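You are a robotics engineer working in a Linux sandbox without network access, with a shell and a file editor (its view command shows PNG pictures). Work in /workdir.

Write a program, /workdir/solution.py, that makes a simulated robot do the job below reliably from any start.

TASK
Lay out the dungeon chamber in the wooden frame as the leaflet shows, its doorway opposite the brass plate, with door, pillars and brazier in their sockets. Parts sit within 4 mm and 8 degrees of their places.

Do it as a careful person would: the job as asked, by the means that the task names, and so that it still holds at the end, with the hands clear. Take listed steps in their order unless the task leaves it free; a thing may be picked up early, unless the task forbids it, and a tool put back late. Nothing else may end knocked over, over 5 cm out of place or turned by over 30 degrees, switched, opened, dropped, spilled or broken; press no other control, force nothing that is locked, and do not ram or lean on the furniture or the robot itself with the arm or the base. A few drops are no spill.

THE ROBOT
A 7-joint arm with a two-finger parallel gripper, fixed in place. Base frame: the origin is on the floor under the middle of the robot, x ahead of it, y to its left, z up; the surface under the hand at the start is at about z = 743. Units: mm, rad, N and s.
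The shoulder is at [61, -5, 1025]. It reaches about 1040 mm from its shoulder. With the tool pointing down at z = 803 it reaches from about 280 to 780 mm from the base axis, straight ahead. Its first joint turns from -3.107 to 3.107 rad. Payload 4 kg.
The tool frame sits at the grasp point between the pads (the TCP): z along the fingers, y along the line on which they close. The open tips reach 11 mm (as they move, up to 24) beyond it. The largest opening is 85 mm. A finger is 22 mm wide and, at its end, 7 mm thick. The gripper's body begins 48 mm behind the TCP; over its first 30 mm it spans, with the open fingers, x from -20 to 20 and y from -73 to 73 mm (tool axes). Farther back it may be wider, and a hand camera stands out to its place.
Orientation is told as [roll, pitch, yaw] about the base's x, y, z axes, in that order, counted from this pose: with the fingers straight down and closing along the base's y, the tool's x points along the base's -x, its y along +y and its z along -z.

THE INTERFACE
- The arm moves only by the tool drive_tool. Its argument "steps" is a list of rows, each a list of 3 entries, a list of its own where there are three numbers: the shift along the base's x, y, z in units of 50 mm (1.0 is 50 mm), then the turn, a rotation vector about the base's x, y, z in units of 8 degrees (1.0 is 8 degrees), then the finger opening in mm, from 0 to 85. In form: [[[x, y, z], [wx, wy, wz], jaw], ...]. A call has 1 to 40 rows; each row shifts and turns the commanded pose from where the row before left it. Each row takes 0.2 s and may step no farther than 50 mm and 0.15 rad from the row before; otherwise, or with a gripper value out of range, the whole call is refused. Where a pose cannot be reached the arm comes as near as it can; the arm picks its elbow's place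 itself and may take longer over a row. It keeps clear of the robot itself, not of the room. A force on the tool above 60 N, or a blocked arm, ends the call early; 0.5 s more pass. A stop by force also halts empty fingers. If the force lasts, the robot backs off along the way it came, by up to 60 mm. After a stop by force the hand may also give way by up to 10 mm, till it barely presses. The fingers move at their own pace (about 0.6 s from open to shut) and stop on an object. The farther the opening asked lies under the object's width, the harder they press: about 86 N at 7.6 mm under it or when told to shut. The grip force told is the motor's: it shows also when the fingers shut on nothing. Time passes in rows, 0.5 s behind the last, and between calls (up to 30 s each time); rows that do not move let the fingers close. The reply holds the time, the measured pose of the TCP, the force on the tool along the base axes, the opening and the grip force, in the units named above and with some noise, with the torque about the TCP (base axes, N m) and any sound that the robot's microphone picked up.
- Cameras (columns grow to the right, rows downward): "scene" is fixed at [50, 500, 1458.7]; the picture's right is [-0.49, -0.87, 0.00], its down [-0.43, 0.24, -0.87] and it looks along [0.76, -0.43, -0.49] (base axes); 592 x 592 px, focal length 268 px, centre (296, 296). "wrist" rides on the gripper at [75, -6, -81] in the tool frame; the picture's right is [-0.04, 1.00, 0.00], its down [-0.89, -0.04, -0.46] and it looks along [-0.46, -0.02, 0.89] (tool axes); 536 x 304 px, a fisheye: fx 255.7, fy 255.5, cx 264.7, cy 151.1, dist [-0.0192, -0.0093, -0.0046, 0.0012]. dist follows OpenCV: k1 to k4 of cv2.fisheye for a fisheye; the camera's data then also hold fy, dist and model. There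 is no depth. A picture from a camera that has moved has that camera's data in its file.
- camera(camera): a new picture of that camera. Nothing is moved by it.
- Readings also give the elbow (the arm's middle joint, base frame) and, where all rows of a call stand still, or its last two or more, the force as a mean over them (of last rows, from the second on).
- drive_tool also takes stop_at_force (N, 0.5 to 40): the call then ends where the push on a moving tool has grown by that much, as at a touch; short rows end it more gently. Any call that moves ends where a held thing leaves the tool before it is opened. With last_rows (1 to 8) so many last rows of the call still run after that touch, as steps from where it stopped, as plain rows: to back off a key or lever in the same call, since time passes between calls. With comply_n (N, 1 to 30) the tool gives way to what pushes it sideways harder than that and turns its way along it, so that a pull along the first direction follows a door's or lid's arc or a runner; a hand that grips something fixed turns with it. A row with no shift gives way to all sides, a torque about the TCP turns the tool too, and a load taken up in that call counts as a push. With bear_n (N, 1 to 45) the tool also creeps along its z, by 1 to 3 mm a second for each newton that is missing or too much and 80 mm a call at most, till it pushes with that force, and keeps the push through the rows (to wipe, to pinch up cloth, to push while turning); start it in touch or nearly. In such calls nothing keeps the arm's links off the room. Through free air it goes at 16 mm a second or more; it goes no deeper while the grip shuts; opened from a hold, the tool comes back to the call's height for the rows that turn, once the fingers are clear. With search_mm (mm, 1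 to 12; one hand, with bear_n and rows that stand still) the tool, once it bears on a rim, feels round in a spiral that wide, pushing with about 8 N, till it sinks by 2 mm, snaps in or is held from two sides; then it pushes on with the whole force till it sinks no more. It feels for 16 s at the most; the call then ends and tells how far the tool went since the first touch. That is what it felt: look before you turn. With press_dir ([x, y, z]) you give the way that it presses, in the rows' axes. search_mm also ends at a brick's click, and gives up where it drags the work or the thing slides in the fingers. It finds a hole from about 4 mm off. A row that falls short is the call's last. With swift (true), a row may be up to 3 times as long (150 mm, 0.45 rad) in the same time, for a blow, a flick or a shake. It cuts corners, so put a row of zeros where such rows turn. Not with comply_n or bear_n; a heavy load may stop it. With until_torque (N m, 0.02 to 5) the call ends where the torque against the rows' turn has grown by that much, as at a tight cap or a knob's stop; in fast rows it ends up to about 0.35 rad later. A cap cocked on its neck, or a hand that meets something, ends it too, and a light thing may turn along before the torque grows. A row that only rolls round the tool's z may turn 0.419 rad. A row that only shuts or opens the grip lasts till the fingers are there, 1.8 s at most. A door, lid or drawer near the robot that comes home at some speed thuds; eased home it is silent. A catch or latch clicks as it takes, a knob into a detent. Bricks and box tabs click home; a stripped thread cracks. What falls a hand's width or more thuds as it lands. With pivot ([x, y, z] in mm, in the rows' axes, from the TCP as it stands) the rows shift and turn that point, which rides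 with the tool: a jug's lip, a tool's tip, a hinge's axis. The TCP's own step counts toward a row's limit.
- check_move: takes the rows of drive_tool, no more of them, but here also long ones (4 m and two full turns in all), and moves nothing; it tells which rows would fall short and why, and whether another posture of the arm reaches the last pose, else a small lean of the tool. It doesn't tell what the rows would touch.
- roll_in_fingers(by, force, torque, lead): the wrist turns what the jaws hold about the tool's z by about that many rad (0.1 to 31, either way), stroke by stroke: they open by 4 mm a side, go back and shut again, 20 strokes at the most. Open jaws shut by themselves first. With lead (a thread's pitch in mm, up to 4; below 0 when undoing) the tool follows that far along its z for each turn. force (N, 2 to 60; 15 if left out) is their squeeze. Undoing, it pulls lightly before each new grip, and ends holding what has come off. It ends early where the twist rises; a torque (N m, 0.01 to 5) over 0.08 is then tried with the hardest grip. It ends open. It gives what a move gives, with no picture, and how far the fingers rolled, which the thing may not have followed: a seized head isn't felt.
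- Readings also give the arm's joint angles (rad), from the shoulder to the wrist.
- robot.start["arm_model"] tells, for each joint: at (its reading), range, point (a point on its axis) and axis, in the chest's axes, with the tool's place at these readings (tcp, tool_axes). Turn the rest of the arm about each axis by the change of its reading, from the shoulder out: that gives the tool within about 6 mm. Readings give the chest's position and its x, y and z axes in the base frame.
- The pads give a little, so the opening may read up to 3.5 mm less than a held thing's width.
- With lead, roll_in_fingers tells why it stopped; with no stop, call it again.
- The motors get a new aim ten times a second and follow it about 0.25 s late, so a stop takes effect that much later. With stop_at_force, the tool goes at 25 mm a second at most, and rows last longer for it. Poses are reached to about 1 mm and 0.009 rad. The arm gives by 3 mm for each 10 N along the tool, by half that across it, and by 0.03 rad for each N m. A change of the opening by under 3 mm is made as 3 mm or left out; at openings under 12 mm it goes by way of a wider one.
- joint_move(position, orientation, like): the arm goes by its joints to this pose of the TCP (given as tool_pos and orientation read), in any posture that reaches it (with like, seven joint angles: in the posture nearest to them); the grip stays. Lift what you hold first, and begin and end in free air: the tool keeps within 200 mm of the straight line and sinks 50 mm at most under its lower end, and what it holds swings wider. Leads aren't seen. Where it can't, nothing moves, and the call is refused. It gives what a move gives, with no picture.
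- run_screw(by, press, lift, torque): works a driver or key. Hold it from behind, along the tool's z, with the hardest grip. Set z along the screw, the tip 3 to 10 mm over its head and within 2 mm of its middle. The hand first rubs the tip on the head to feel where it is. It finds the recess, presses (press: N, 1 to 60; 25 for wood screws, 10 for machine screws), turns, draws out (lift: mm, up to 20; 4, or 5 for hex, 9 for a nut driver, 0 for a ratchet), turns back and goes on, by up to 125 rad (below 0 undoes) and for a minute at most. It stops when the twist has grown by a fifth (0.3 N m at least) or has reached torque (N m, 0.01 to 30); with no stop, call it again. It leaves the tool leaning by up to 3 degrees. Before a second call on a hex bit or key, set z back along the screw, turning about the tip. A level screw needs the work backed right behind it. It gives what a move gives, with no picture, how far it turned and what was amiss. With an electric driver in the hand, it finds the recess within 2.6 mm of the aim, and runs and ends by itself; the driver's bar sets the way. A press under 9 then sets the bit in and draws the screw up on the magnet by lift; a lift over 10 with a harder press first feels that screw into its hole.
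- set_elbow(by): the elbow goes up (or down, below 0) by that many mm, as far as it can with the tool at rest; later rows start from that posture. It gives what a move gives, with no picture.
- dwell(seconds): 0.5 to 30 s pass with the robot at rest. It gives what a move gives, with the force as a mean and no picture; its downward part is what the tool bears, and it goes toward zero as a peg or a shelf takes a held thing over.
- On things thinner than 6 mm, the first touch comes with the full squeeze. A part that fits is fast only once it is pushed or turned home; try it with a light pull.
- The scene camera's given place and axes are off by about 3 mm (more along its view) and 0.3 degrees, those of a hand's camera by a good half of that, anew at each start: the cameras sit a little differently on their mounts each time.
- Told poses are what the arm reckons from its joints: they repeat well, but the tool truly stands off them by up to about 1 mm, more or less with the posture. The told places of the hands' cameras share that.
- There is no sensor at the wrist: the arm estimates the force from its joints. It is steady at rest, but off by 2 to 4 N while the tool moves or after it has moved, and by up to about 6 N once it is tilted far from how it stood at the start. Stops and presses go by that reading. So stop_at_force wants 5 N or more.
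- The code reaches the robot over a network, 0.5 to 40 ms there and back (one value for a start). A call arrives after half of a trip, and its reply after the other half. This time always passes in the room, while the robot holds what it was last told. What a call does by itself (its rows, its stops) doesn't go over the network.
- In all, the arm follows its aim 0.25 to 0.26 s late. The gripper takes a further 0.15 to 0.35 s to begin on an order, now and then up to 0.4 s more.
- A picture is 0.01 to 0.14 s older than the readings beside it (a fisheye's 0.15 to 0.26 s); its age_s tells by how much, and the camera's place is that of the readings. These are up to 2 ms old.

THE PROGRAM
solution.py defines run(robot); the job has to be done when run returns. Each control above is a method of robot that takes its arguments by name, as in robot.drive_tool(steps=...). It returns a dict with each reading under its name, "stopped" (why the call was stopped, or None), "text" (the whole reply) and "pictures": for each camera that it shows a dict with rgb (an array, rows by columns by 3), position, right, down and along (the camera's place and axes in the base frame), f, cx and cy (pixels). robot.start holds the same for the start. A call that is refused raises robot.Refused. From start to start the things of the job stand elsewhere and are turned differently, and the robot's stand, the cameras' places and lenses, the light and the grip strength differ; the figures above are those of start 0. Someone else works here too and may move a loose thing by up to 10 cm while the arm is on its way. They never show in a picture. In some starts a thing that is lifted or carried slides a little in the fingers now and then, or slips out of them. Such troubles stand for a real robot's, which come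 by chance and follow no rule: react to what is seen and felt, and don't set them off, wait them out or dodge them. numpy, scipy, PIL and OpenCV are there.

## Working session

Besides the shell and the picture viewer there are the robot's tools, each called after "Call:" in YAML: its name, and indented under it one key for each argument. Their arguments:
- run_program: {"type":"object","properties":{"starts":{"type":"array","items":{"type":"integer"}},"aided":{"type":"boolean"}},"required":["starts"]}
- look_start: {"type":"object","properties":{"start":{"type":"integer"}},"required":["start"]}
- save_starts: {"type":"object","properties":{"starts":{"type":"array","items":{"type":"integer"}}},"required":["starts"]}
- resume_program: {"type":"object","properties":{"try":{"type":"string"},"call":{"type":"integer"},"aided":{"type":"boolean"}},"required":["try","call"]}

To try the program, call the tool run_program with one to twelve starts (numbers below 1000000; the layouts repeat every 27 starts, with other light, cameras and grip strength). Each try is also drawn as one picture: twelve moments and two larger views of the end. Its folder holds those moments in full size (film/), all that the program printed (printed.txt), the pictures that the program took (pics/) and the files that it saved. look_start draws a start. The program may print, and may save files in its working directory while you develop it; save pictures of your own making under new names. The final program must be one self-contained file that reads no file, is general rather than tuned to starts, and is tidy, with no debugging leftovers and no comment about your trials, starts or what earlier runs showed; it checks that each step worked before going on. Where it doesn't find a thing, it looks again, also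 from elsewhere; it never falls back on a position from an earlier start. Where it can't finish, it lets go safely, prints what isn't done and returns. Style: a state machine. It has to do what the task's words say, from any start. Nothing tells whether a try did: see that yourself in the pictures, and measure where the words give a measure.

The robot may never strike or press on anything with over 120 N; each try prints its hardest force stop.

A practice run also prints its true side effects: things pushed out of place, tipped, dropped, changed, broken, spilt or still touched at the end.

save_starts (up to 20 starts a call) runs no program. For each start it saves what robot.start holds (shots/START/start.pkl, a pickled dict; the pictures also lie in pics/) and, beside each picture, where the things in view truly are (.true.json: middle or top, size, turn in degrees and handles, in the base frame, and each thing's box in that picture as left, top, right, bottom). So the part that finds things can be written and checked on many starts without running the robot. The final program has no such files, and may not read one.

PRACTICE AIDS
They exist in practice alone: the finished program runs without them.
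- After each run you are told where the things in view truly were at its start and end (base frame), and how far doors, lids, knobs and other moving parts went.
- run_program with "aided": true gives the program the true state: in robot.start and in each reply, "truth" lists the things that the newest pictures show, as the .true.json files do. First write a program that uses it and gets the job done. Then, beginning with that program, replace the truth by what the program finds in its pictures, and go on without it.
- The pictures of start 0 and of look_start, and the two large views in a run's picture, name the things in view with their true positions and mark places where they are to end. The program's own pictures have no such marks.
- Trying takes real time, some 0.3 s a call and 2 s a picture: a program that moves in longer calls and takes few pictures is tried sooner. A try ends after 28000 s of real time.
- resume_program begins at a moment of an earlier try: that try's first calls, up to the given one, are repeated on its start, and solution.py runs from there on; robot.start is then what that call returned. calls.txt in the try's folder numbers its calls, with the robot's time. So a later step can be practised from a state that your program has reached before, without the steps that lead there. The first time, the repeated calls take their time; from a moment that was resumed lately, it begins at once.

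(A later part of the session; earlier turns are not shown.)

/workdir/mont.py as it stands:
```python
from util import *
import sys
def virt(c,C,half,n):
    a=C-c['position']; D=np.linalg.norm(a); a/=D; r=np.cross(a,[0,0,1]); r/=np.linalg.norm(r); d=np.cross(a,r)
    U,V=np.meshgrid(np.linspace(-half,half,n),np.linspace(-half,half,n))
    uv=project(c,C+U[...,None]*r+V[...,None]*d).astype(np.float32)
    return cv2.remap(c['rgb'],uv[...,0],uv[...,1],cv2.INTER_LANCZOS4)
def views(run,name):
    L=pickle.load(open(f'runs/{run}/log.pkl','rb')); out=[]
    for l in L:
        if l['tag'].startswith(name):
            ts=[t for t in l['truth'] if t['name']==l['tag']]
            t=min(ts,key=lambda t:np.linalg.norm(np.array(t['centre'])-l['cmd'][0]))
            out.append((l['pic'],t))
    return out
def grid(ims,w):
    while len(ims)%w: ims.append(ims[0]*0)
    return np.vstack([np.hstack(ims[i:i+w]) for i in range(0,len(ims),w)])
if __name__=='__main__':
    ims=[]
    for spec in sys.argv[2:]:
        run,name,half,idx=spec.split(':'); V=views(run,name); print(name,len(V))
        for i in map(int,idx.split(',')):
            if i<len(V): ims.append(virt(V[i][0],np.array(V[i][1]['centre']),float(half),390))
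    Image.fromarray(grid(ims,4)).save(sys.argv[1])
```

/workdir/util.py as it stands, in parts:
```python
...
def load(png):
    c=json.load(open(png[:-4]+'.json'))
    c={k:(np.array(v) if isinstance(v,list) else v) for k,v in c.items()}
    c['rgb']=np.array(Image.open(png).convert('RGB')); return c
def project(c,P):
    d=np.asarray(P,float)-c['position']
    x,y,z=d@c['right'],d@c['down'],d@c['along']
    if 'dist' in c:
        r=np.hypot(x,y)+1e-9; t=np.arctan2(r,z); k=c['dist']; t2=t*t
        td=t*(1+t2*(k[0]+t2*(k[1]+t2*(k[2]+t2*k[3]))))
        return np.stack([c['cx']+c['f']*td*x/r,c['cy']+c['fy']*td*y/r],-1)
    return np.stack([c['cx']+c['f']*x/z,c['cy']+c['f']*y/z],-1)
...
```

View /workdir/pics/a.png

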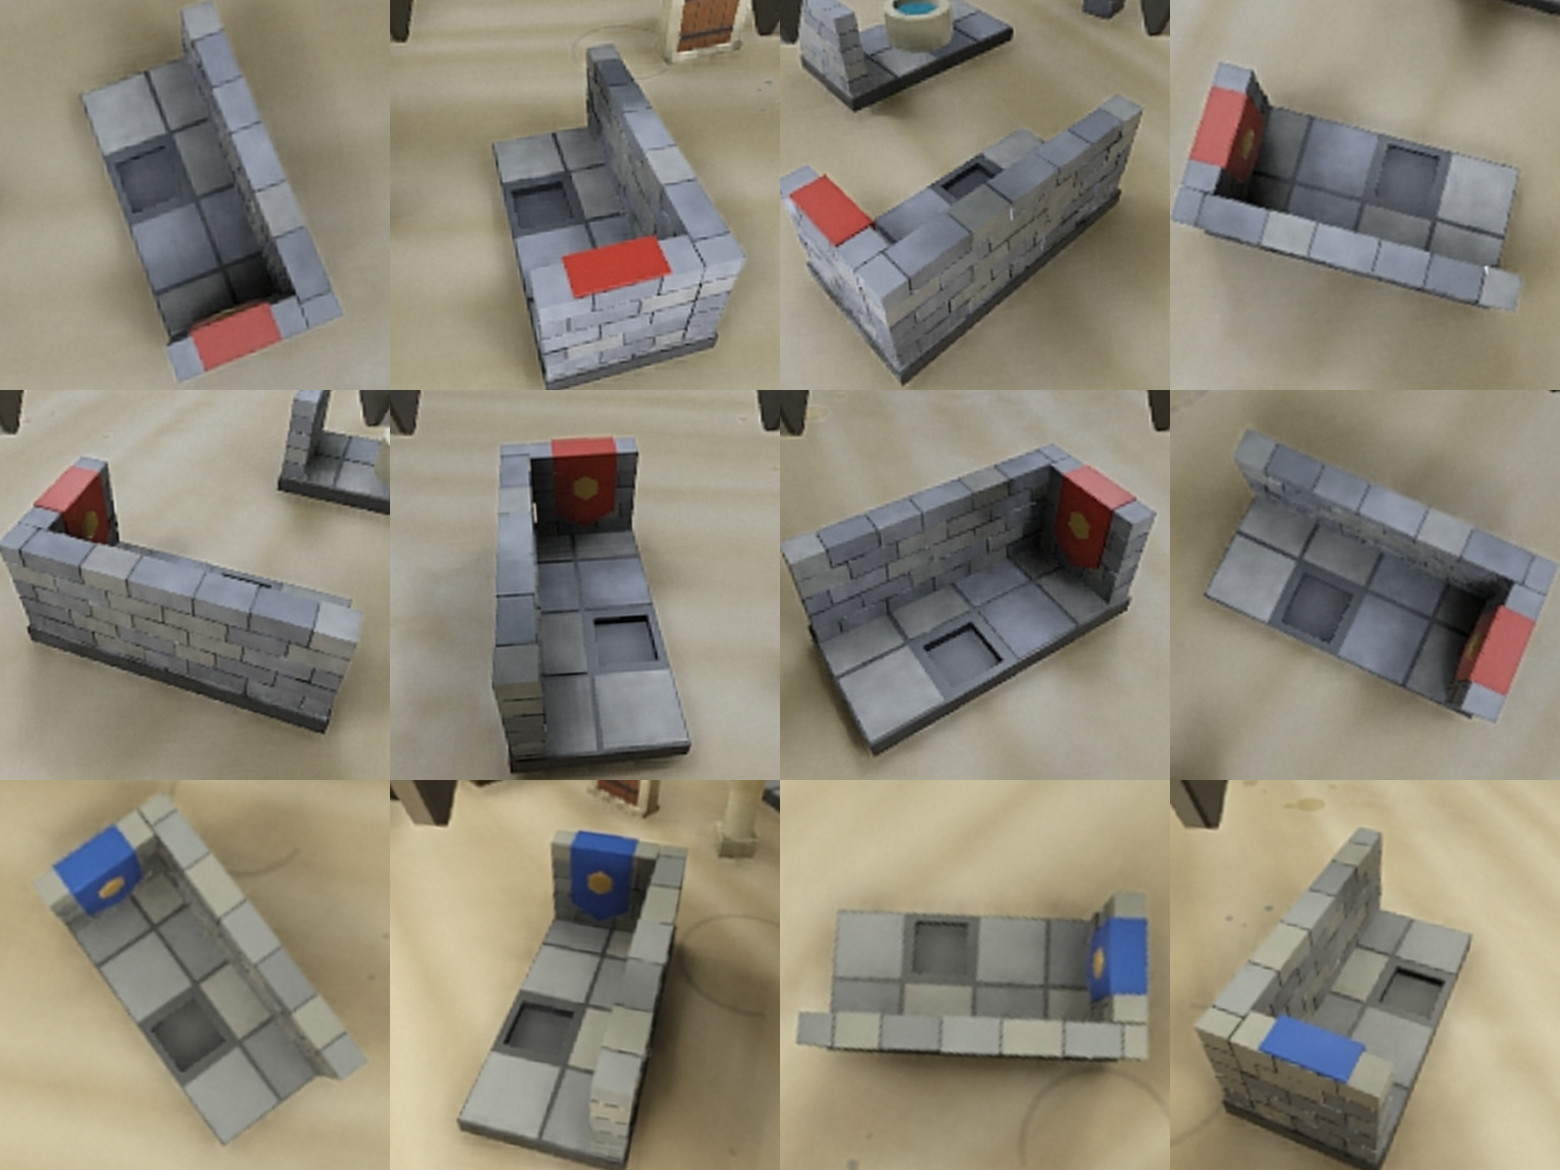

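View /workdir/pics/b.png

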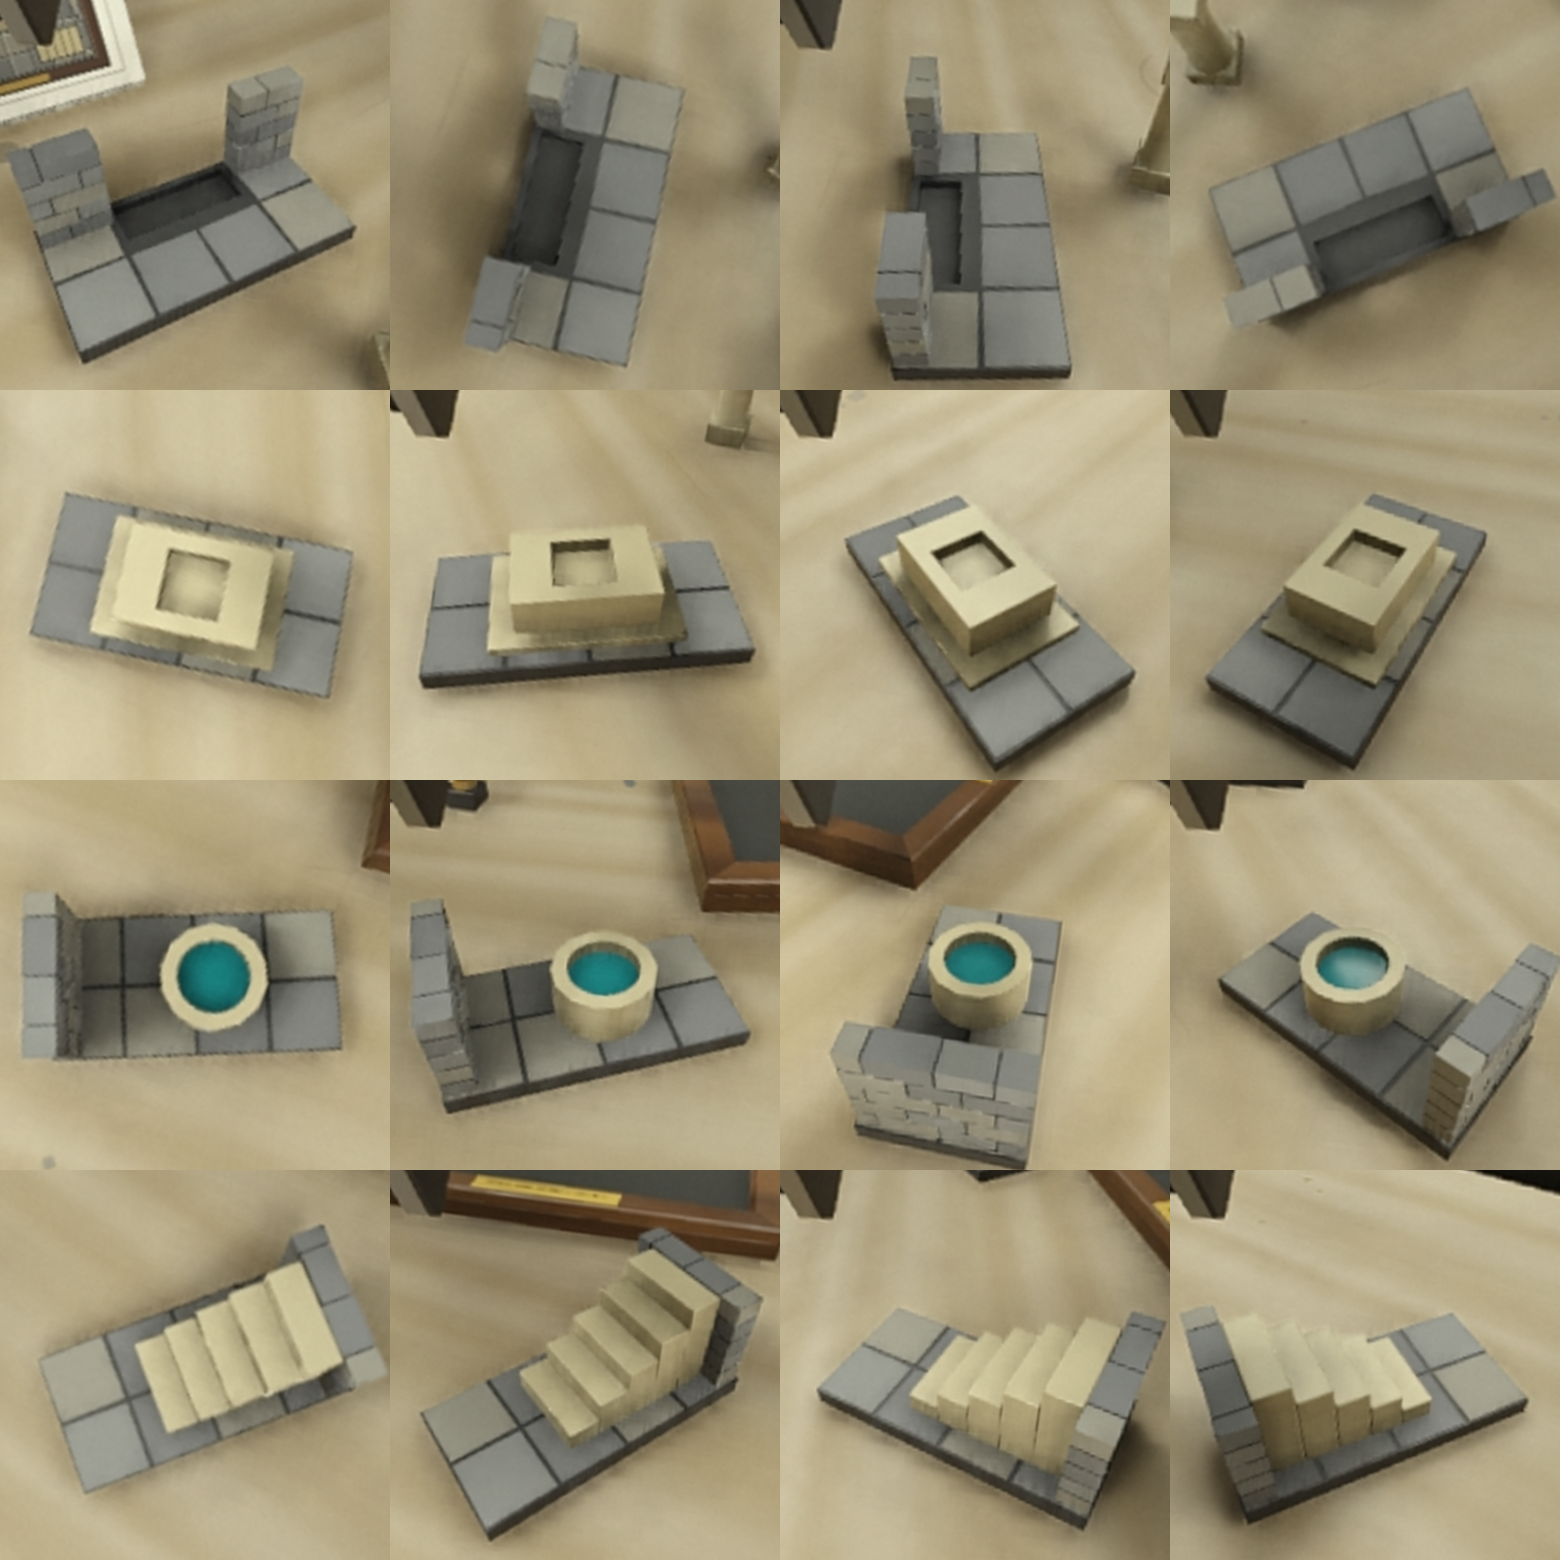

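View /workdir/pics/c.png

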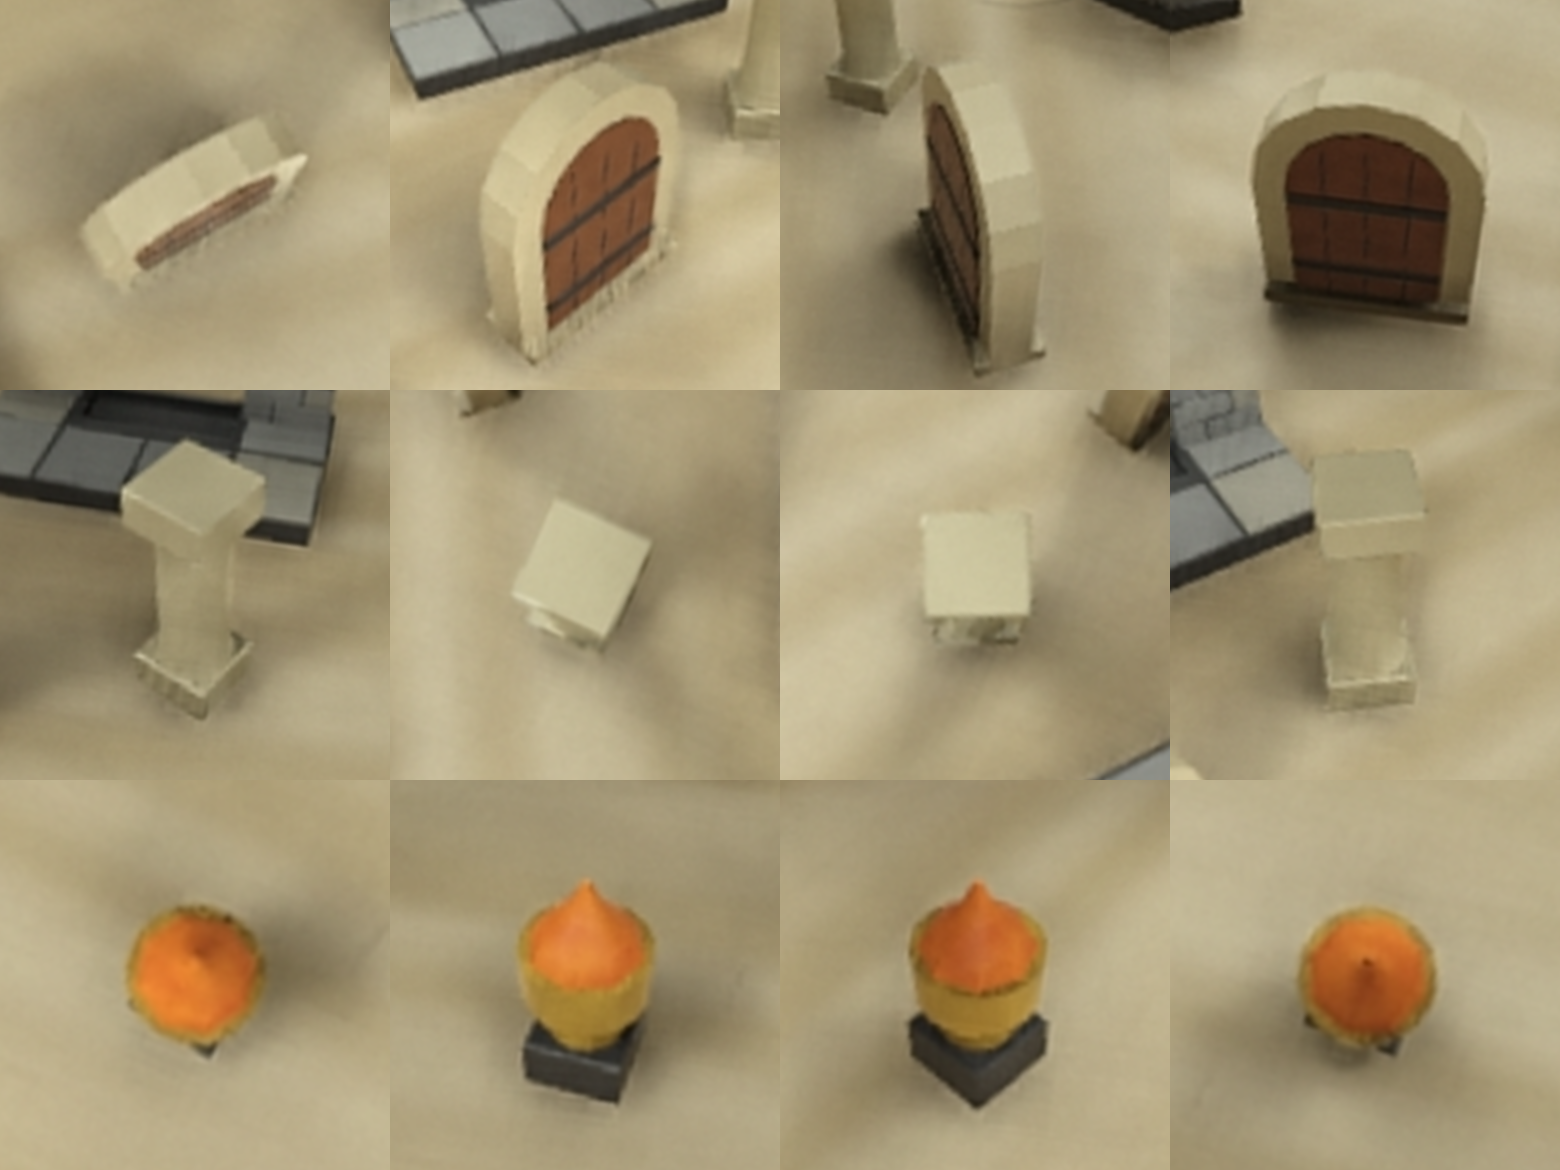

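```bash
mkdir -p /workdir/src; cd /workdir; cat > src/a_geometry.py <<'E'
import itertools

import cv2
import numpy as np
from scipy import ndimage
from scipy.spatial import ConvexHull
from scipy.spatial.transform import Rotation

UP = np.array([0.0, 0.0, 1.0])


# ---------------------------------------------------------------- geometry

def turn(vector):
    return Rotation.from_rotvec(vector).as_matrix()


def turn_z(angle):
    c, s = np.cos(angle), np.sin(angle)
    return np.array([[c, -s, 0.0], [s, c, 0.0], [0.0, 0.0, 1.0]])


def turn_y(angle):
    c, s = np.cos(angle), np.sin(angle)
    return np.array([[c, 0.0, s], [0.0, 1.0, 0.0], [-s, 0.0, c]])


def turn_vector(matrix):
    return Rotation.from_matrix(matrix).as_rotvec()


def norm(vector):
    return np.linalg.norm(vector, axis=-1)


def unit(vector):
    return vector / (norm(vector)[..., None] + 1e-12)


def wrap(angle):
    return (angle + np.pi) % (2 * np.pi) - np.pi


class Pose:
    """A rigid placement: the columns of R are its axes, p is its origin."""

    def __init__(self, R=np.eye(3), p=(0, 0, 0)):
        self.R, self.p = np.array(R, float), np.array(p, float)

    def __matmul__(self, other):
        return Pose(self.R @ other.R, self.R @ other.p + self.p)

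    def __call__(self, points):
        return np.asarray(points) @ self.R.T + self.p

    def inverse(self):
        return Pose(self.R.T, -self.R.T @ self.p)

    def shifted(self, by):
        return Pose(self.R, self.p + by)

    def turned(self, vector, about):
        R = turn(vector)
        return Pose(R @ self.R, about + R @ (self.p - about))

    @property
    def yaw(self):
        return np.arctan2(self.R[1, 0], self.R[0, 0])

    @property
    def tilt(self):
        return np.arccos(np.clip(self.R[2, 2], -1, 1))


class Solid:
    """A convex piece of a thing, of one material."""

    def __init__(self, points, material=None):
        self.points = np.array(points, float)
        self.material = material
        hull = ConvexHull(self.points)
        self.planes = np.unique(hull.equations.round(5), axis=0)
        self.triangles = self.points[hull.simplices]
        self.normals = hull.equations[:, :3]
        self.edges = []
        for i, neighbours in enumerate(hull.neighbors):
            for k, j in enumerate(neighbours):
                if i < j and self.normals[i] @ self.normals[j] < 0.9999:
                    a, b = np.delete(self.triangles[i], k, axis=0)
                    self.edges.append((a, b, self.normals[i], self.normals[j]))


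def box(x0, x1, y0, y1, z0, z1, material=None):
    return Solid(list(itertools.product((x0, x1), (y0, y1), (z0, z1))), material)


def block(half_x, half_y, z0, z1, material):
    return box(-half_x, half_x, -half_y, half_y, z0, z1, material)


def lathe(profile, material, x=0.0, y=0.0):
    angles = np.arange(16) * np.pi / 8
    return Solid([(x + r * np.cos(a), y + r * np.sin(a), z) for r, z in profile for a in angles], material)


def socketed(outer, inner, z0, floor, z1, material, floor_material=None):
    """A slab with a rectangular recess; outer and inner are (x0, x1, y0, y1)."""
    x0, x1, y0, y1 = outer
    a0, a1, b0, b1 = inner
    return [box(x0, a0, y0, y1, z0, z1, material), box(a1, x1, y0, y1, z0, z1, material),
            box(a0, a1, y0, b0, z0, z1, material), box(a0, a1, b1, y1, z0, z1, material),
            box(a0, a1, b0, b1, z0, floor, floor_material or material)]


class Body:
    """A union of convex solids."""

    def __init__(self, solids):
        self.solids = solids
        self.planes = np.vstack([s.planes for s in solids])
        self.firsts = np.cumsum([0] + [len(s.planes) for s in solids[:-1]])
        self.corners = np.vstack([s.points for s in solids])
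        self.low, self.high = self.corners.min(0), self.corners.max(0)
        self.middle = (self.low + self.high) / 2
        self.radius = norm(self.corners - self.middle).max()

    def distances(self, points):
        """How far each point lies outside each solid (below 0: inside)."""
        return np.maximum.reduceat(points @ self.planes[:, :3].T + self.planes[:, 3], self.firsts, axis=1)

    def hides(self, points, eye, margin):
        """Whether the body, grown by the margin, lies between each point and the eye."""
        height = points @ self.planes[:, :3].T + self.planes[:, 3] - margin
        rate = (eye - points) @ self.planes[:, :3].T
        rate[np.abs(rate) < 1e-9] = 1e-9
        t = -height / rate
        enter = np.maximum.reduceat(np.where(rate < 0, t, 0.0), self.firsts, axis=1)
        leave = np.minimum.reduceat(np.where(rate > 0, t, 1.0), self.firsts, axis=1)
        return (enter < leave).any(1)


class Shape(Body):
    """A body with what a camera can see of it: short pieces of edges, and spots of colour."""

    def __init__(self, solids, piece=5.0, joints=()):
        super().__init__(solids)
        rows = []
        edges = [e + (False,) for s in solids for e in s.edges]
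        edges += [(np.array(a, float), np.array(b, float), UP, UP, True) for a, b in joints]
        for a, b, n1, n2, joint in edges:
            count = max(1, round(norm(b - a) / piece))
            if norm(b - a) > 2:
                rows += [np.r_[a + (b - a) * (i + 0.5) / count, (b - a) / count, n1, n2, joint] for i in range(count)]
        rows = np.array(rows)
        rows = rows[self._shows(rows) | (rows[:, 12] > 0)]
        self.points, self.spans, self.side_a, self.side_b = np.split(rows[:, :12], 4, axis=1)
        self.is_joint = rows[:, 12] > 0
        self.is_sharp = ((self.side_a * self.side_b).sum(1) < 0.75) | self.is_joint

    def _shows(self, rows):
        """Edges that are neither buried nor a seam in a flat face of one material."""
        point, along, normal = rows[:, :3], unit(rows[:, 3:6]), rows[:, 6:9]
        materials = np.array([s.material for s in self.solids])
        around = []
        for angle in (np.arange(8) + 0.5) * np.pi / 4:
            d = self.distances(point + 0.2 * (np.cos(angle) * normal + np.sin(angle) * np.cross(along, normal)))
            around.append(np.where(d.min(1) < 0, materials[d.argmin(1)], ""))
        around = np.array(around).T
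        filled = (around != "").sum(1)
        mixed = np.array([len(set(row) - {""}) > 1 for row in around])
        rounded = (rows[:, 6:9] * rows[:, 9:12]).sum(1) >= 0.75
        return (filled < 8) & ((filled != 4) | mixed | rounded)

    def edges_seen(self, eye):
        """Indices of the edge pieces that show from the eye (in the shape's own frame)."""
        sight = eye - self.points
        a, b = (sight * self.side_a).sum(1) > 0, (sight * self.side_b).sum(1) > 0
        facing = np.flatnonzero(np.where(self.is_sharp, a | b, a ^ b))
        return facing[~self.hides(self.points[facing], eye, -0.05)]
E
cat > calib0.py <<'E'
exec(open('src/a_geometry.py').read())
from util import *
import sys
def tile(hx,hy,walls): return Shape([block(hx,hy,0,7,'base')]+[box(*w,7,45,'stone') for w in walls])
A,B=49.6,24.6
SH={'red':tile(B,A,[(-B,-B+10,-A,A),(-B+10,B,A-10,A)]),'blue':tile(B,A,[(B-10,B,-A,A),(-B,B-10,A-10,A)]),'well':tile(A,B,[(-A,-A+10,-B,B)]),
 'doorway':tile(A,B,[(-A,-25,B-10,B),(25,A,B-10,B)])}
def cam(c,he):
    Rc=np.stack([c['right'],c['down'],c['along']],1); d=dict(c); d['position']=c['position']+Rc@he[:3]; R=Rc@turn(he[3:])
    d['right'],d['down'],d['along']=R.T; d['cx']=c['cx']-.5; d['cy']=c['cy']-.5; return d
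def samp(im,uv): 
    sh=uv.shape[:-1]; u=uv.reshape(sh[0],-1,2).astype(np.float32); return cv2.remap(im,u[...,0],u[...,1],cv2.INTER_CUBIC).reshape(sh+(3,))
if __name__=='__main__':
    from mont import views,grid
    # orthographic medians
    ims=[]
    for run,name,z,s in [('005_start7','red',8,1.06),('005_start7','red',45,1.06),('005_start8','blue',45,1.05),('005_start8','doorway',8,1.05),('005_start8','well',45,1.05),('005_start8','stair',45,1.05)]:
        V=views(run,name); t=V[0][1]; T=Pose(turn_z(np.radians(t['yaw'])),t['centre'][:2]+[t['foot_top_z'][0]])
        X,Y=np.meshgrid(np.arange(-60,60,.4),np.arange(60,-60,-.4)); P=T(np.stack([X,Y,X*0+z],-1)*s)
        ims.append(np.median([samp(c['rgb'],project(c,P)) for c,_ in V],0).astype(np.uint8))
    Image.fromarray(grid(ims,3)).save('pics/a.png')
E
python3 calib0.py; python3 mont.py pics/b.png 005_start8:terr:160:0,1,3,5
```

```text
terr 10
```

View /workdir/pics/a.png

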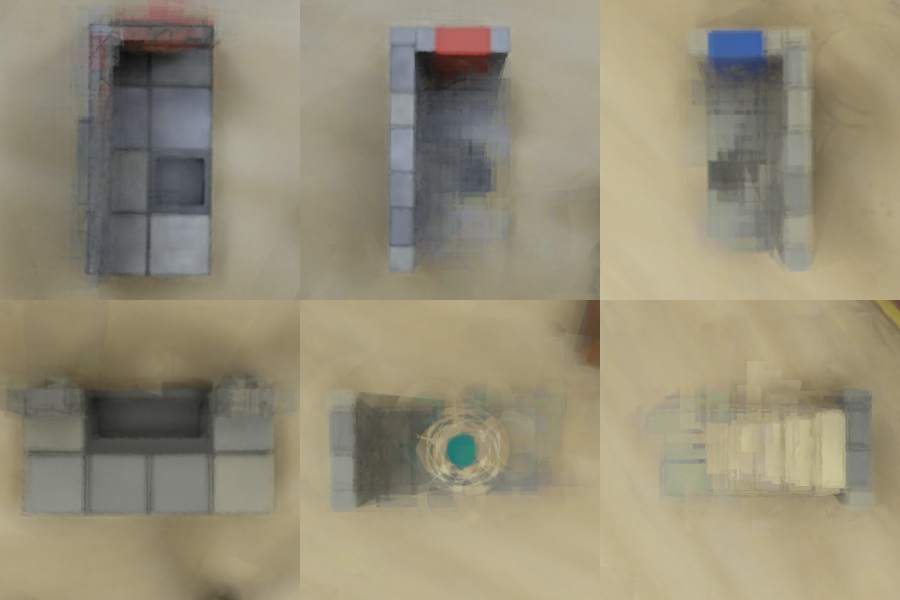

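View /workdir/pics/b.png

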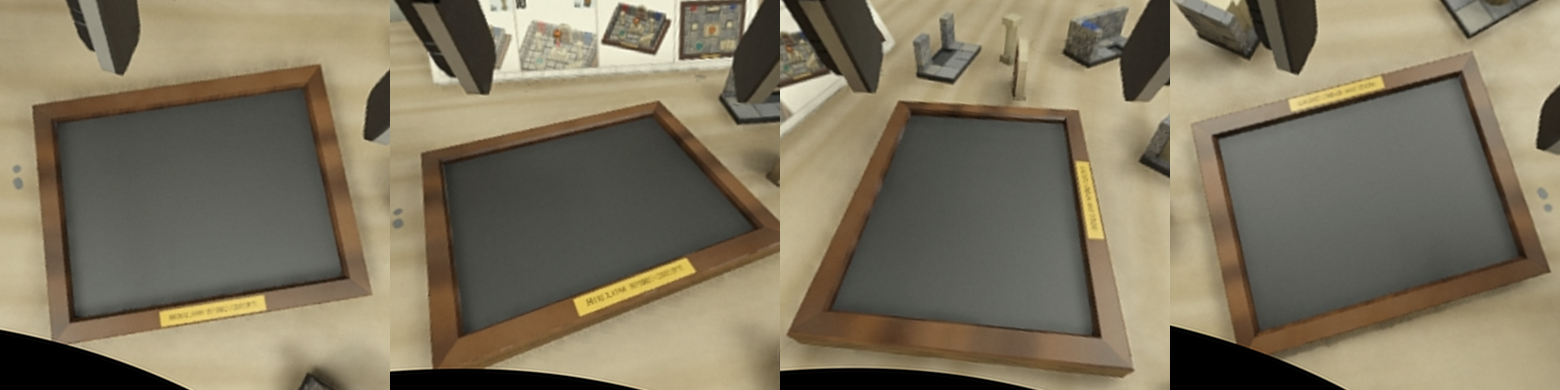

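```bash
cd /workdir; cat > src/c_vision.py <<'E'


# ---------------------------------------------------------------- pictures

class View:
    """One picture with its camera."""

    def __init__(self, picture, mount=Pose()):
        self.rgb = np.ascontiguousarray(picture["rgb"], np.float32)
        self.told = Pose(np.stack([picture[k] for k in ("right", "down", "along")], 1), picture["position"])
        self.pose = self.told @ mount
        self.focal = np.array([picture["f"], picture.get("fy", picture["f"])])
        self.centre = np.array([picture["cx"], picture["cy"]]) - 0.5
        self.dist = np.r_[np.asarray(picture["dist"])[::-1], 1.0] if "dist" in picture else None
        labels, _ = ndimage.label(self.rgb.max(2) <= 2)
        corners = [k for k in labels[[0, 0, -1, -1], [0, -1, 0, -1]] if k]
        self.usable = ndimage.binary_erosion(~np.isin(labels, corners), iterations=4)

    def project(self, points):
        q = (np.asarray(points) - self.pose.p) @ self.pose.R
        if self.dist is None:
            return self.centre + self.focal * q[..., :2] / np.maximum(q[..., 2:], 1e-3)
        r = norm(q[..., :2]) + 1e-9
        angle = np.minimum(np.arctan2(r, q[..., 2]), 1.5)
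        return self.centre + self.focal * q[..., :2] * (angle * np.polyval(self.dist, angle ** 2) / r)[..., None]

    def rays(self, pixels):
        q = (np.asarray(pixels, float) - self.centre) / self.focal
        r = norm(q) + 1e-9
        angle = np.arctan(r)
        if self.dist is not None:
            for _ in range(8):
                angle = r / np.polyval(self.dist, angle ** 2)
        return np.concatenate([q * (np.sin(angle) / r)[..., None], np.cos(angle)[..., None]], -1) @ self.pose.R.T

    def covers(self, pixels):
        u, v = np.moveaxis(np.rint(pixels).astype(int), -1, 0)
        rows, columns = self.usable.shape
        return self.usable[v.clip(0, rows - 1), u.clip(0, columns - 1)]

    def colours(self, pixels):
        grid = pixels.reshape(len(pixels), -1, 2).astype(np.float32)
        found = cv2.remap(self.rgb, grid, None, cv2.INTER_CUBIC, borderMode=cv2.BORDER_REPLICATE)
        return found.reshape(pixels.shape[:-1] + (3,))


class Thing:
    """A shape at a place in the room."""

    def __init__(self, kind, shape, pose, scale):
        self.kind, self.shape, self.pose, self.scale = kind, shape, pose, scale

    def at(self, pose):
        return Thing(self.kind, self.shape, pose, self.scale)

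    def to_room(self, points):
        return self.pose(np.asarray(points) * self.scale)

    def to_own(self, points):
        return (np.asarray(points) - self.pose.p) @ self.pose.R / self.scale

    @property
    def middle(self):
        return self.to_room(self.shape.middle)

    @property
    def radius(self):
        return self.shape.radius * self.scale

    def distance(self, points):
        return self.shape.distances(self.to_own(points)).min(1) * self.scale

    def hides(self, points, eye, margin):
        sight = unit(points - eye)
        to_middle = self.middle - eye
        near = norm(to_middle - sight * (sight @ to_middle)[:, None]) < self.radius + margin
        hidden = np.zeros(len(points), bool)
        if near.any():
            hidden[near] = self.shape.hides(self.to_own(points[near]), self.to_own(eye), margin)
        return hidden


def in_sight(view, points, others):
    seen = view.covers(view.project(points))
    for other in others:
        seen &= ~other.hides(points, view.pose.p, 1.0)
    return seen


class EdgeMatch:
    """For each visible edge piece of a thing: how far off (pixels) the picture shows it, and how clearly."""

    def __init__(self, view, thing, others, reach):
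        shape = thing.shape
        index = shape.edges_seen(thing.to_own(view.pose.p))
        points = thing.to_room(shape.points[index])
        half = shape.spans[index] @ thing.pose.R.T * thing.scale / 2
        span = view.project(points + half) - view.project(points - half)
        keep = in_sight(view, points, others) & (norm(span) > 1.0)
        self.index, self.points, span = index[keep], points[keep], span[keep]
        self.length = norm(span)
        self.pixels = view.project(self.points)
        self.across = unit(span)[:, ::-1] * [1, -1]
        moved = view.project(self.points[:, None] + 0.1 * np.eye(3)) - self.pixels[:, None]
        self.gain = np.einsum("nkj,nj->nk", moved, self.across) / 0.1
        self.offset = self.contrast = self.weight = np.zeros(0)
        if keep.any():
            self._measure(view, span, shape.is_joint[self.index], reach)

    def _measure(self, view, span, is_joint, reach):
        steps = np.arange(-reach - 3, reach + 3.1, 0.5)
        along = np.linspace(-0.36, 0.36, 5)[:, None, None] * span[:, None, None]
        profile = view.colours(self.pixels[:, None, None] + along + steps[:, None] * self.across[:, None, None]).mean(1)
        level = profile.mean(2)
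        strength = norm(profile[:, 6:-4] - profile[:, 4:-6])
        valley = np.minimum(level[:, 10:], level[:, :-10]) * 0.5 + (level[:, 10:] + level[:, :-10]) * 0.25 - level[:, 5:-5]
        strength[is_joint] = valley[is_joint].clip(0)
        steps = steps[5:-5]
        relative = strength / np.sqrt(level[:, 5:-5].clip(0) + 20)
        peak = (strength[:, 1:-1] >= strength[:, :-2]) & (strength[:, 1:-1] > strength[:, 2:])
        merit = peak * np.minimum(relative[:, 1:-1], 1.5 + 0.1 * relative[:, 1:-1]) * np.exp(-(steps[1:-1] / reach) ** 2)
        row, best = np.arange(len(span)), merit.argmax(1) + 1
        a, b, c = strength[row, best - 1], strength[row, best], strength[row, best + 1]
        self.offset = steps[best] + 0.25 * ((c - a) / np.maximum(2 * b - a - c, 1e-6)).clip(-1, 1)
        self.contrast = relative[row, best] * peak[row, best - 1]
        self.weight = self.contrast ** 2 / (self.contrast ** 2 + 0.5) * np.minimum(self.length / 8, 1)
        self.weight *= np.where(self._crowded(span), 0.1, 1.0)

    def _crowded(self, span):
        """Pieces with another edge so close beside them that the two blur into one."""
        between = self.pixels[None] - self.pixels[:, None]
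        beside = np.abs(np.einsum("ijk,ik->ij", between, self.across)) < 2.5
        abreast = np.abs(np.einsum("ijk,ik->ij", between, unit(span))) < 0.3 * (self.length[:, None] + self.length)
        return (beside & abreast & (np.abs(self.across @ self.across.T) > 0.9)).sum(1) > 1

    def pose_rows(self, about):
        return np.hstack([self.gain, np.cross(self.points - about, self.gain)])


def solve_robustly(rows, offsets, weights, spread, prior_rows, prior_offsets):
    """Least squares in which matches that stay far off lose their say."""
    step = np.zeros(rows.shape[1])
    for width in spread * np.array([2.0, 1.4, 1.0, 1.0]):
        w = weights / (1 + ((offsets - rows @ step) / width) ** 2) ** 2
        step = np.linalg.solve(rows.T @ (rows * w[:, None]) + prior_rows.T @ prior_rows,
                               rows.T @ (w * offsets) + prior_rows.T @ prior_offsets)
    return step
E
cat > src/b_shapes.py <<'E'


# ---------------------------------------------------------------- the kit

def make_shapes():
    A, B = 49.6, 24.6
    def tile(hx, hy, walls, extra=()):
        return Shape([block(hx, hy, 0, 8, 'base')] + [box(*w, 8, 45, 'stone') for w in walls] + list(extra))
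    return {'red': tile(B, A, [(-B, -B + 10, -A, A), (-B + 10, B, A - 10, A)]),
            'blue': tile(B, A, [(B - 10, B, -A, A), (-B, B - 10, A - 10, A)]),
            'well': tile(A, B, [(-A, -A + 10, -B, B)]), 'stair': tile(A, B, [(A - 10, A, -B, B)]), 'dais': tile(A, B, []),
            'doorway': tile(A, B, [(-A, -25, B - 10, B), (25, A, B - 10, B)]),
            'frame': Shape(socketed((-116, 116, -91, 91), (-101, 101, -76, 76), 0, 7, 19, 'wood')),
            'pillar': Shape([block(9, 9, 0, 8, 'sand'), block(9, 9, 47, 55, 'sand'), lathe([(7, 8), (7, 47)], 'sand')]),
            'brazier': Shape([block(9, 9, 0, 8, 'base')]),
            'door': Shape([block(22, 7.5, 0, 3, 'sand'),block(21, 5, 3, 36, 'sand')])}


SHAPES = make_shapes()
E
cat > dev.py <<'E'
import glob,pickle,json,sys,time
from PIL import Image
for f in sorted(glob.glob('/workdir/src/*.py')): exec(compile(open(f).read(),f,'exec'))
KIND={'terrain':'frame','arched':'door','stone':'pillar'}
def kind_of(t): w=t['name'].split()[0]; return KIND.get(w,w)
def true_things(truth,s=None):
    if s is None: s=[t for t in truth if kind_of(t)=='frame'][0]['size'][0]/232
    return [Thing(kind_of(t),SHAPES[kind_of(t)],Pose(turn_z(np.radians(t['yaw'])),t['centre'][:2]+[t['foot_top_z'][0]]),s) for t in truth if kind_of(t)!='leaflet']
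def grid(ims,w):
    ims=list(ims)
    while len(ims)%w: ims.append(ims[0]*0)
    return np.vstack([np.hstack(ims[i:i+w]) for i in range(0,len(ims),w)])
def save(im,f='pics/a.png'): Image.fromarray(np.clip(im,0,255).astype(np.uint8)).save('/workdir/'+f)
def overlay(v,things,centre=None,half=None,n=390,others=()):
    if centre is None: centre=things[0].middle
    if half is None: half=things[0].radius*1.1
    c=v.project(centre); k=n/(2*half*v.focal[0]/norm(centre-v.pose.p))
    U=np.stack(np.meshgrid(np.arange(n),np.arange(n)),-1); im=v.colours(c+(U-n/2)/k).clip(0,255).astype(np.uint8).copy()
    for t in things:
        m=EdgeMatch(v,t,[o for o in list(things)+list(others) if o is not t],2)
        for p,a,l,o,w in zip(m.pixels,m.across,m.length,m.offset,m.weight):
            d=a[::-1]*[1,-1]*l*.2
            cv2.line(im,tuple((((p-d-c)*k+n/2)*16).astype(int)),tuple((((p+d-c)*k+n/2)*16).astype(int)),(0,255,0) if abs(o)<.8 and w>0.01 else (255,0,255),1,cv2.LINE_AA,4)
    return im
E
cat > ba.py <<'E'
from dev import *
def ba(run,perview=True,use=None):
    L=pickle.load(open(f'runs/{run}/log.pkl','rb'))
    T=true_things(L[0]['truth']); V=[View(l['pic']) for l in L[1:]]
    hand=Body([box(-13,13,s*41,s*75,-60,13) for s in (1,-1)]+[box(-25,25,-75,75,-90,-45)])
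    H=[Thing('hand',hand,Pose(l['cmd'][1],l['cmd'][0]),1) for l in L[1:]]
    mount=Pose(); off=[np.zeros(3) for v in V]; n=8+3*len(T)+3*len(V)
    own=[int(np.argmin([norm(t.middle-l['cmd'][0])+1e4*(t.kind!=kind_of({'name':l['tag']})) for t in T])) for l in L[1:]]
    for reach in (7,5,3,2,2):
        A=[];b=[];w=[]
        for j,v in enumerate(V):
            v.pose=(v.told@mount).shifted(off[j])
            for i,t in enumerate(T):
                if norm(t.middle-v.pose.p)>300: continue
                m=EdgeMatch(v,t,[o for o in T if o is not t]+[H[j]],reach)
                r=np.zeros((len(m.points),n)); pr=m.pose_rows(t.pose.p); c=-m.pose_rows(v.pose.p)
                r[:,0:3]=c[:,:3]@v.pose.R; r[:,3:6]=c[:,3:]@v.pose.R; r[:,6]=pr[:,2]; r[:,7]=((m.points-t.pose.p)*m.gain).sum(1)/t.scale
                r[:,8+3*i:11+3*i]=pr[:,[0,1,5]]; k=8+3*len(T)+3*j; r[:,k:k+3]=c[:,:3]
                A.append(r);b.append(m.offset);w.append(m.weight)
        A=np.vstack(A);b=np.hstack(b);w=np.hstack(w)
        sig=np.r_[[5]*3,[.01]*3,10,.1,[10,10,.3]*len(T),[.15 if perview and reach<5 else .001]*(3*len(V))]
        x=solve_robustly(A,b,w,reach/3,np.diag(1/sig),np.r_[np.zeros(8+3*len(T)),-np.hstack(off)]/sig)
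        mount=mount@Pose(turn(x[3:6]),x[:3])
        for i,t in enumerate(T):
            d=x[8+3*i:11+3*i]; t.pose=Pose(turn_z(d[2])@t.pose.R,t.pose.p+[d[0],d[1],x[6]]); t.scale+=x[7]
        for j in range(len(V)): k=8+3*len(T)+3*j; off[j]=off[j]+x[k:k+3]; V[j].pose=(V[j].told@mount).shifted(off[j])
    print(run,'mount',mount.p.round(2),np.degrees(turn_vector(mount.R)).round(2),'z',T[0].pose.p[2].round(2),'s',T[0].scale.round(4),'off',np.std(off,0).round(2),'res',np.median(np.abs(b-A@x)[w>.3]).round(2))
    return T,V,H,own
if __name__=='__main__':
    out={}
    for run in ('005_start7','005_start8'):
        T,V,H,own=ba(run)
        print([(t.kind,t.pose.p[:2].round(1).tolist(),round(float(np.degrees(t.pose.yaw)),1)) for t in T])
        out[run]=(T,V,H,own)
    pickle.dump(out,open('ba.pkl','wb'))
E
time python3 ba.py
```

```text
005_start7 mount [-0.27 -1.38  2.26] [-0.04 -0.08 -0.07] z 743.53 s 1.0444 off [0.06 0.08 0.07] res 0.44
[('frame', [675.8, 131.8], -84.0), ('red', [521.0, -197.1], 103.5), ('blue', [747.5, 336.6], 129.9), ('doorway', [765.1, -120.0], -84.8), ('dais', [521.7, 449.9], -37.9), ('well', [553.7, -67.6], 11.6), ('stair', [454.2, 295.6], -75.6), ('door', [650.6, -263.6], 109.1), ('pillar', [557.9, 351.3], -112.5), ('pillar', [739.6, 453.6], -53.9), ('brazier', [680.1, -79.4], -67.8)]
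005_start8 mount [0.76 0.04 0.49] [-0.19 -0.19  0.11] z 740.27 s 1.0418 off [0.08 0.08 0.06] res 0.46
[('frame', [624.1, 88.9], -79.2), ('red', [742.2, 336.0], -40.2), ('blue', [530.4, -238.1], -42.6), ('doorway', [729.1, -145.1], -94.1), ('dais', [462.1, 400.5], -13.4), ('well', [439.7, 229.8], -63.8), ('stair', [432.5, -0.6], -30.2), ('door', [627.3, -102.2], -75.0), ('pillar', [572.6, 490.8], -43.2), ('pillar', [653.4, -172.6], -118.1), ('brazier', [586.5, 333.3], -95.4)]
real	0m12.886s
user	0m14.661s
sys	0m1.489s
```

```bash
cd /workdir; python3 -c "import matplotlib; print(matplotlib.__version__)"; cat > tomo.py <<'E'
from dev import *
D=pickle.load(open('ba.pkl','rb'))
def tomo(run,i,axis,rng,ur,vr,res,top=10):
    T,V,H,own=D['005_start'+str(run)]; t=T[i]
    us=np.arange(ur[0],ur[1],res); vs=np.arange(vr[1],vr[0],-res); U,W=np.meshgrid(us,vs)
    acc=[];o=[a for a in range(3) if a!=axis]
    for v,k in zip(V,own):
        if k!=i: continue
        im=0
        for a in np.linspace(*rng,12):
            P=np.zeros(U.shape+(3,)); P[...,axis]=a; P[...,o[0]]=U; P[...,o[1]]=W
            im=im+v.colours(v.project(t.to_room(P)))/12
        im=ndimage.gaussian_filter(np.sqrt(im.clip(0)+10),(1,1,0)); g=np.sqrt((np.gradient(im,axis=0)**2+np.gradient(im,axis=1)**2).sum(2))/res
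        acc.append(g/(g+1.5))
    a=np.mean(acc,0); pk=np.argwhere((a==ndimage.maximum_filter(a,int(1.2/res)))); pk=sorted(pk,key=lambda p:-a[tuple(p)])[:top]
    print(t.kind,'xyz'[axis],rng,' '.join('(%.1f,%.1f)'%(us[p[1]],vs[p[0]]) for p in sorted(pk,key=lambda p:p[1])))
    im=np.repeat(((a/a.max())**2*255)[...,None],3,2).astype(np.uint8).copy()
    for u in range(int(np.ceil(ur[0]/10))*10,int(ur[1]),10): x=int((u-ur[0])/res); cv2.line(im,(x,len(vs)-6),(x,len(vs)),(255,255,0)); cv2.putText(im,str(u),(x-8,len(vs)-8),0,.35,(255,255,0))
    for u in range(int(np.ceil(vr[0]/10))*10,int(vr[1]),10): y=int((vr[1]-u)/res); cv2.line(im,(0,y),(6,y),(255,255,0)); cv2.putText(im,str(u),(8,y+4),0,.35,(255,255,0))
    return im
def sheet(ims,w,f='pics/a.png'):
    h=max(i.shape[0] for i in ims);ww=max(i.shape[1] for i in ims)
    save(grid([np.pad(i,((0,h-i.shape[0]),(0,ww-i.shape[1]),(0,0))) for i in ims],w),f)
if __name__=='__main__':
    sheet([tomo(7,1,1,(-18,-7),(-30,30),(-5,50),.15,12),tomo(8,3,0,(-15,15),(-30,30),(-5,50),.15),tomo(8,4,0,(-7,7),(-30,30),(-5,50),.15,14),
      tomo(8,0,0,(-80,80),(65,100),(-5,28),.09,8),tomo(8,0,1,(-60,60),(90,125),(-5,28),.09,8),tomo(8,6,1,(-12,12),(-30,55),(-5,50),.21,16)],3)
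E
python3 tomo.py
```

```text
red y (-18, -7) (-24.3,44.8) (-14.6,44.8) (-1.4,7.1) (-1.2,8.5) (21.4,10.6) (21.7,7.6) (22.0,2.6) (22.2,3.5) (24.1,-0.7) (24.7,7.1) (25.2,3.7) (25.3,2.6)
doorway x (-15, 15) (-25.7,2.6) (-25.4,4.4) (-24.8,7.9) (-23.9,6.1) (-0.8,7.9) (-0.2,15.2) (6.3,-1.6) (6.4,6.8) (29.1,-0.8) (29.4,-1.7)
dais x (-7, 7) (-25.5,4.0) (-24.9,8.9) (-24.8,7.3) (-15.0,25.1) (-9.5,25.0) (9.0,21.1) (9.6,25.3) (9.9,20.0) (15.1,25.0) (19.9,10.3) (24.0,6.1) (24.9,10.0) (25.2,1.1) (25.5,4.3)
frame x (-80, 80) (74.5,20.4) (74.6,16.0) (76.2,15.6) (76.4,11.1) (80.3,7.8) (90.3,21.6) (93.0,16.4) (94.3,12.9)
frame y (-60, 60) (99.0,16.8) (100.6,12.5) (102.2,19.9) (102.8,18.6) (116.3,18.9) (116.9,17.6) (117.6,16.4) (119.2,13.6)
stair y (-12, 12) (-25.4,8.8) (-25.4,6.7) (-24.1,4.4) (-23.7,8.6) (-23.7,10.9) (-16.1,10.3) (-15.7,15.6) (-4.6,22.5) (6.5,29.2) (17.7,36.1) (27.5,37.6) (28.6,43.3) (39.3,43.7) (40.4,44.5) (40.6,43.5) (49.6,44.7)Traceback (most recent call last):
  File "<string>", line 1, in <module>
    import matplotlib; print(matplotlib.__version__)
    ^^^^^^^^^^^^^^^^^
ModuleNotFoundError: No module named 'matplotlib'
```

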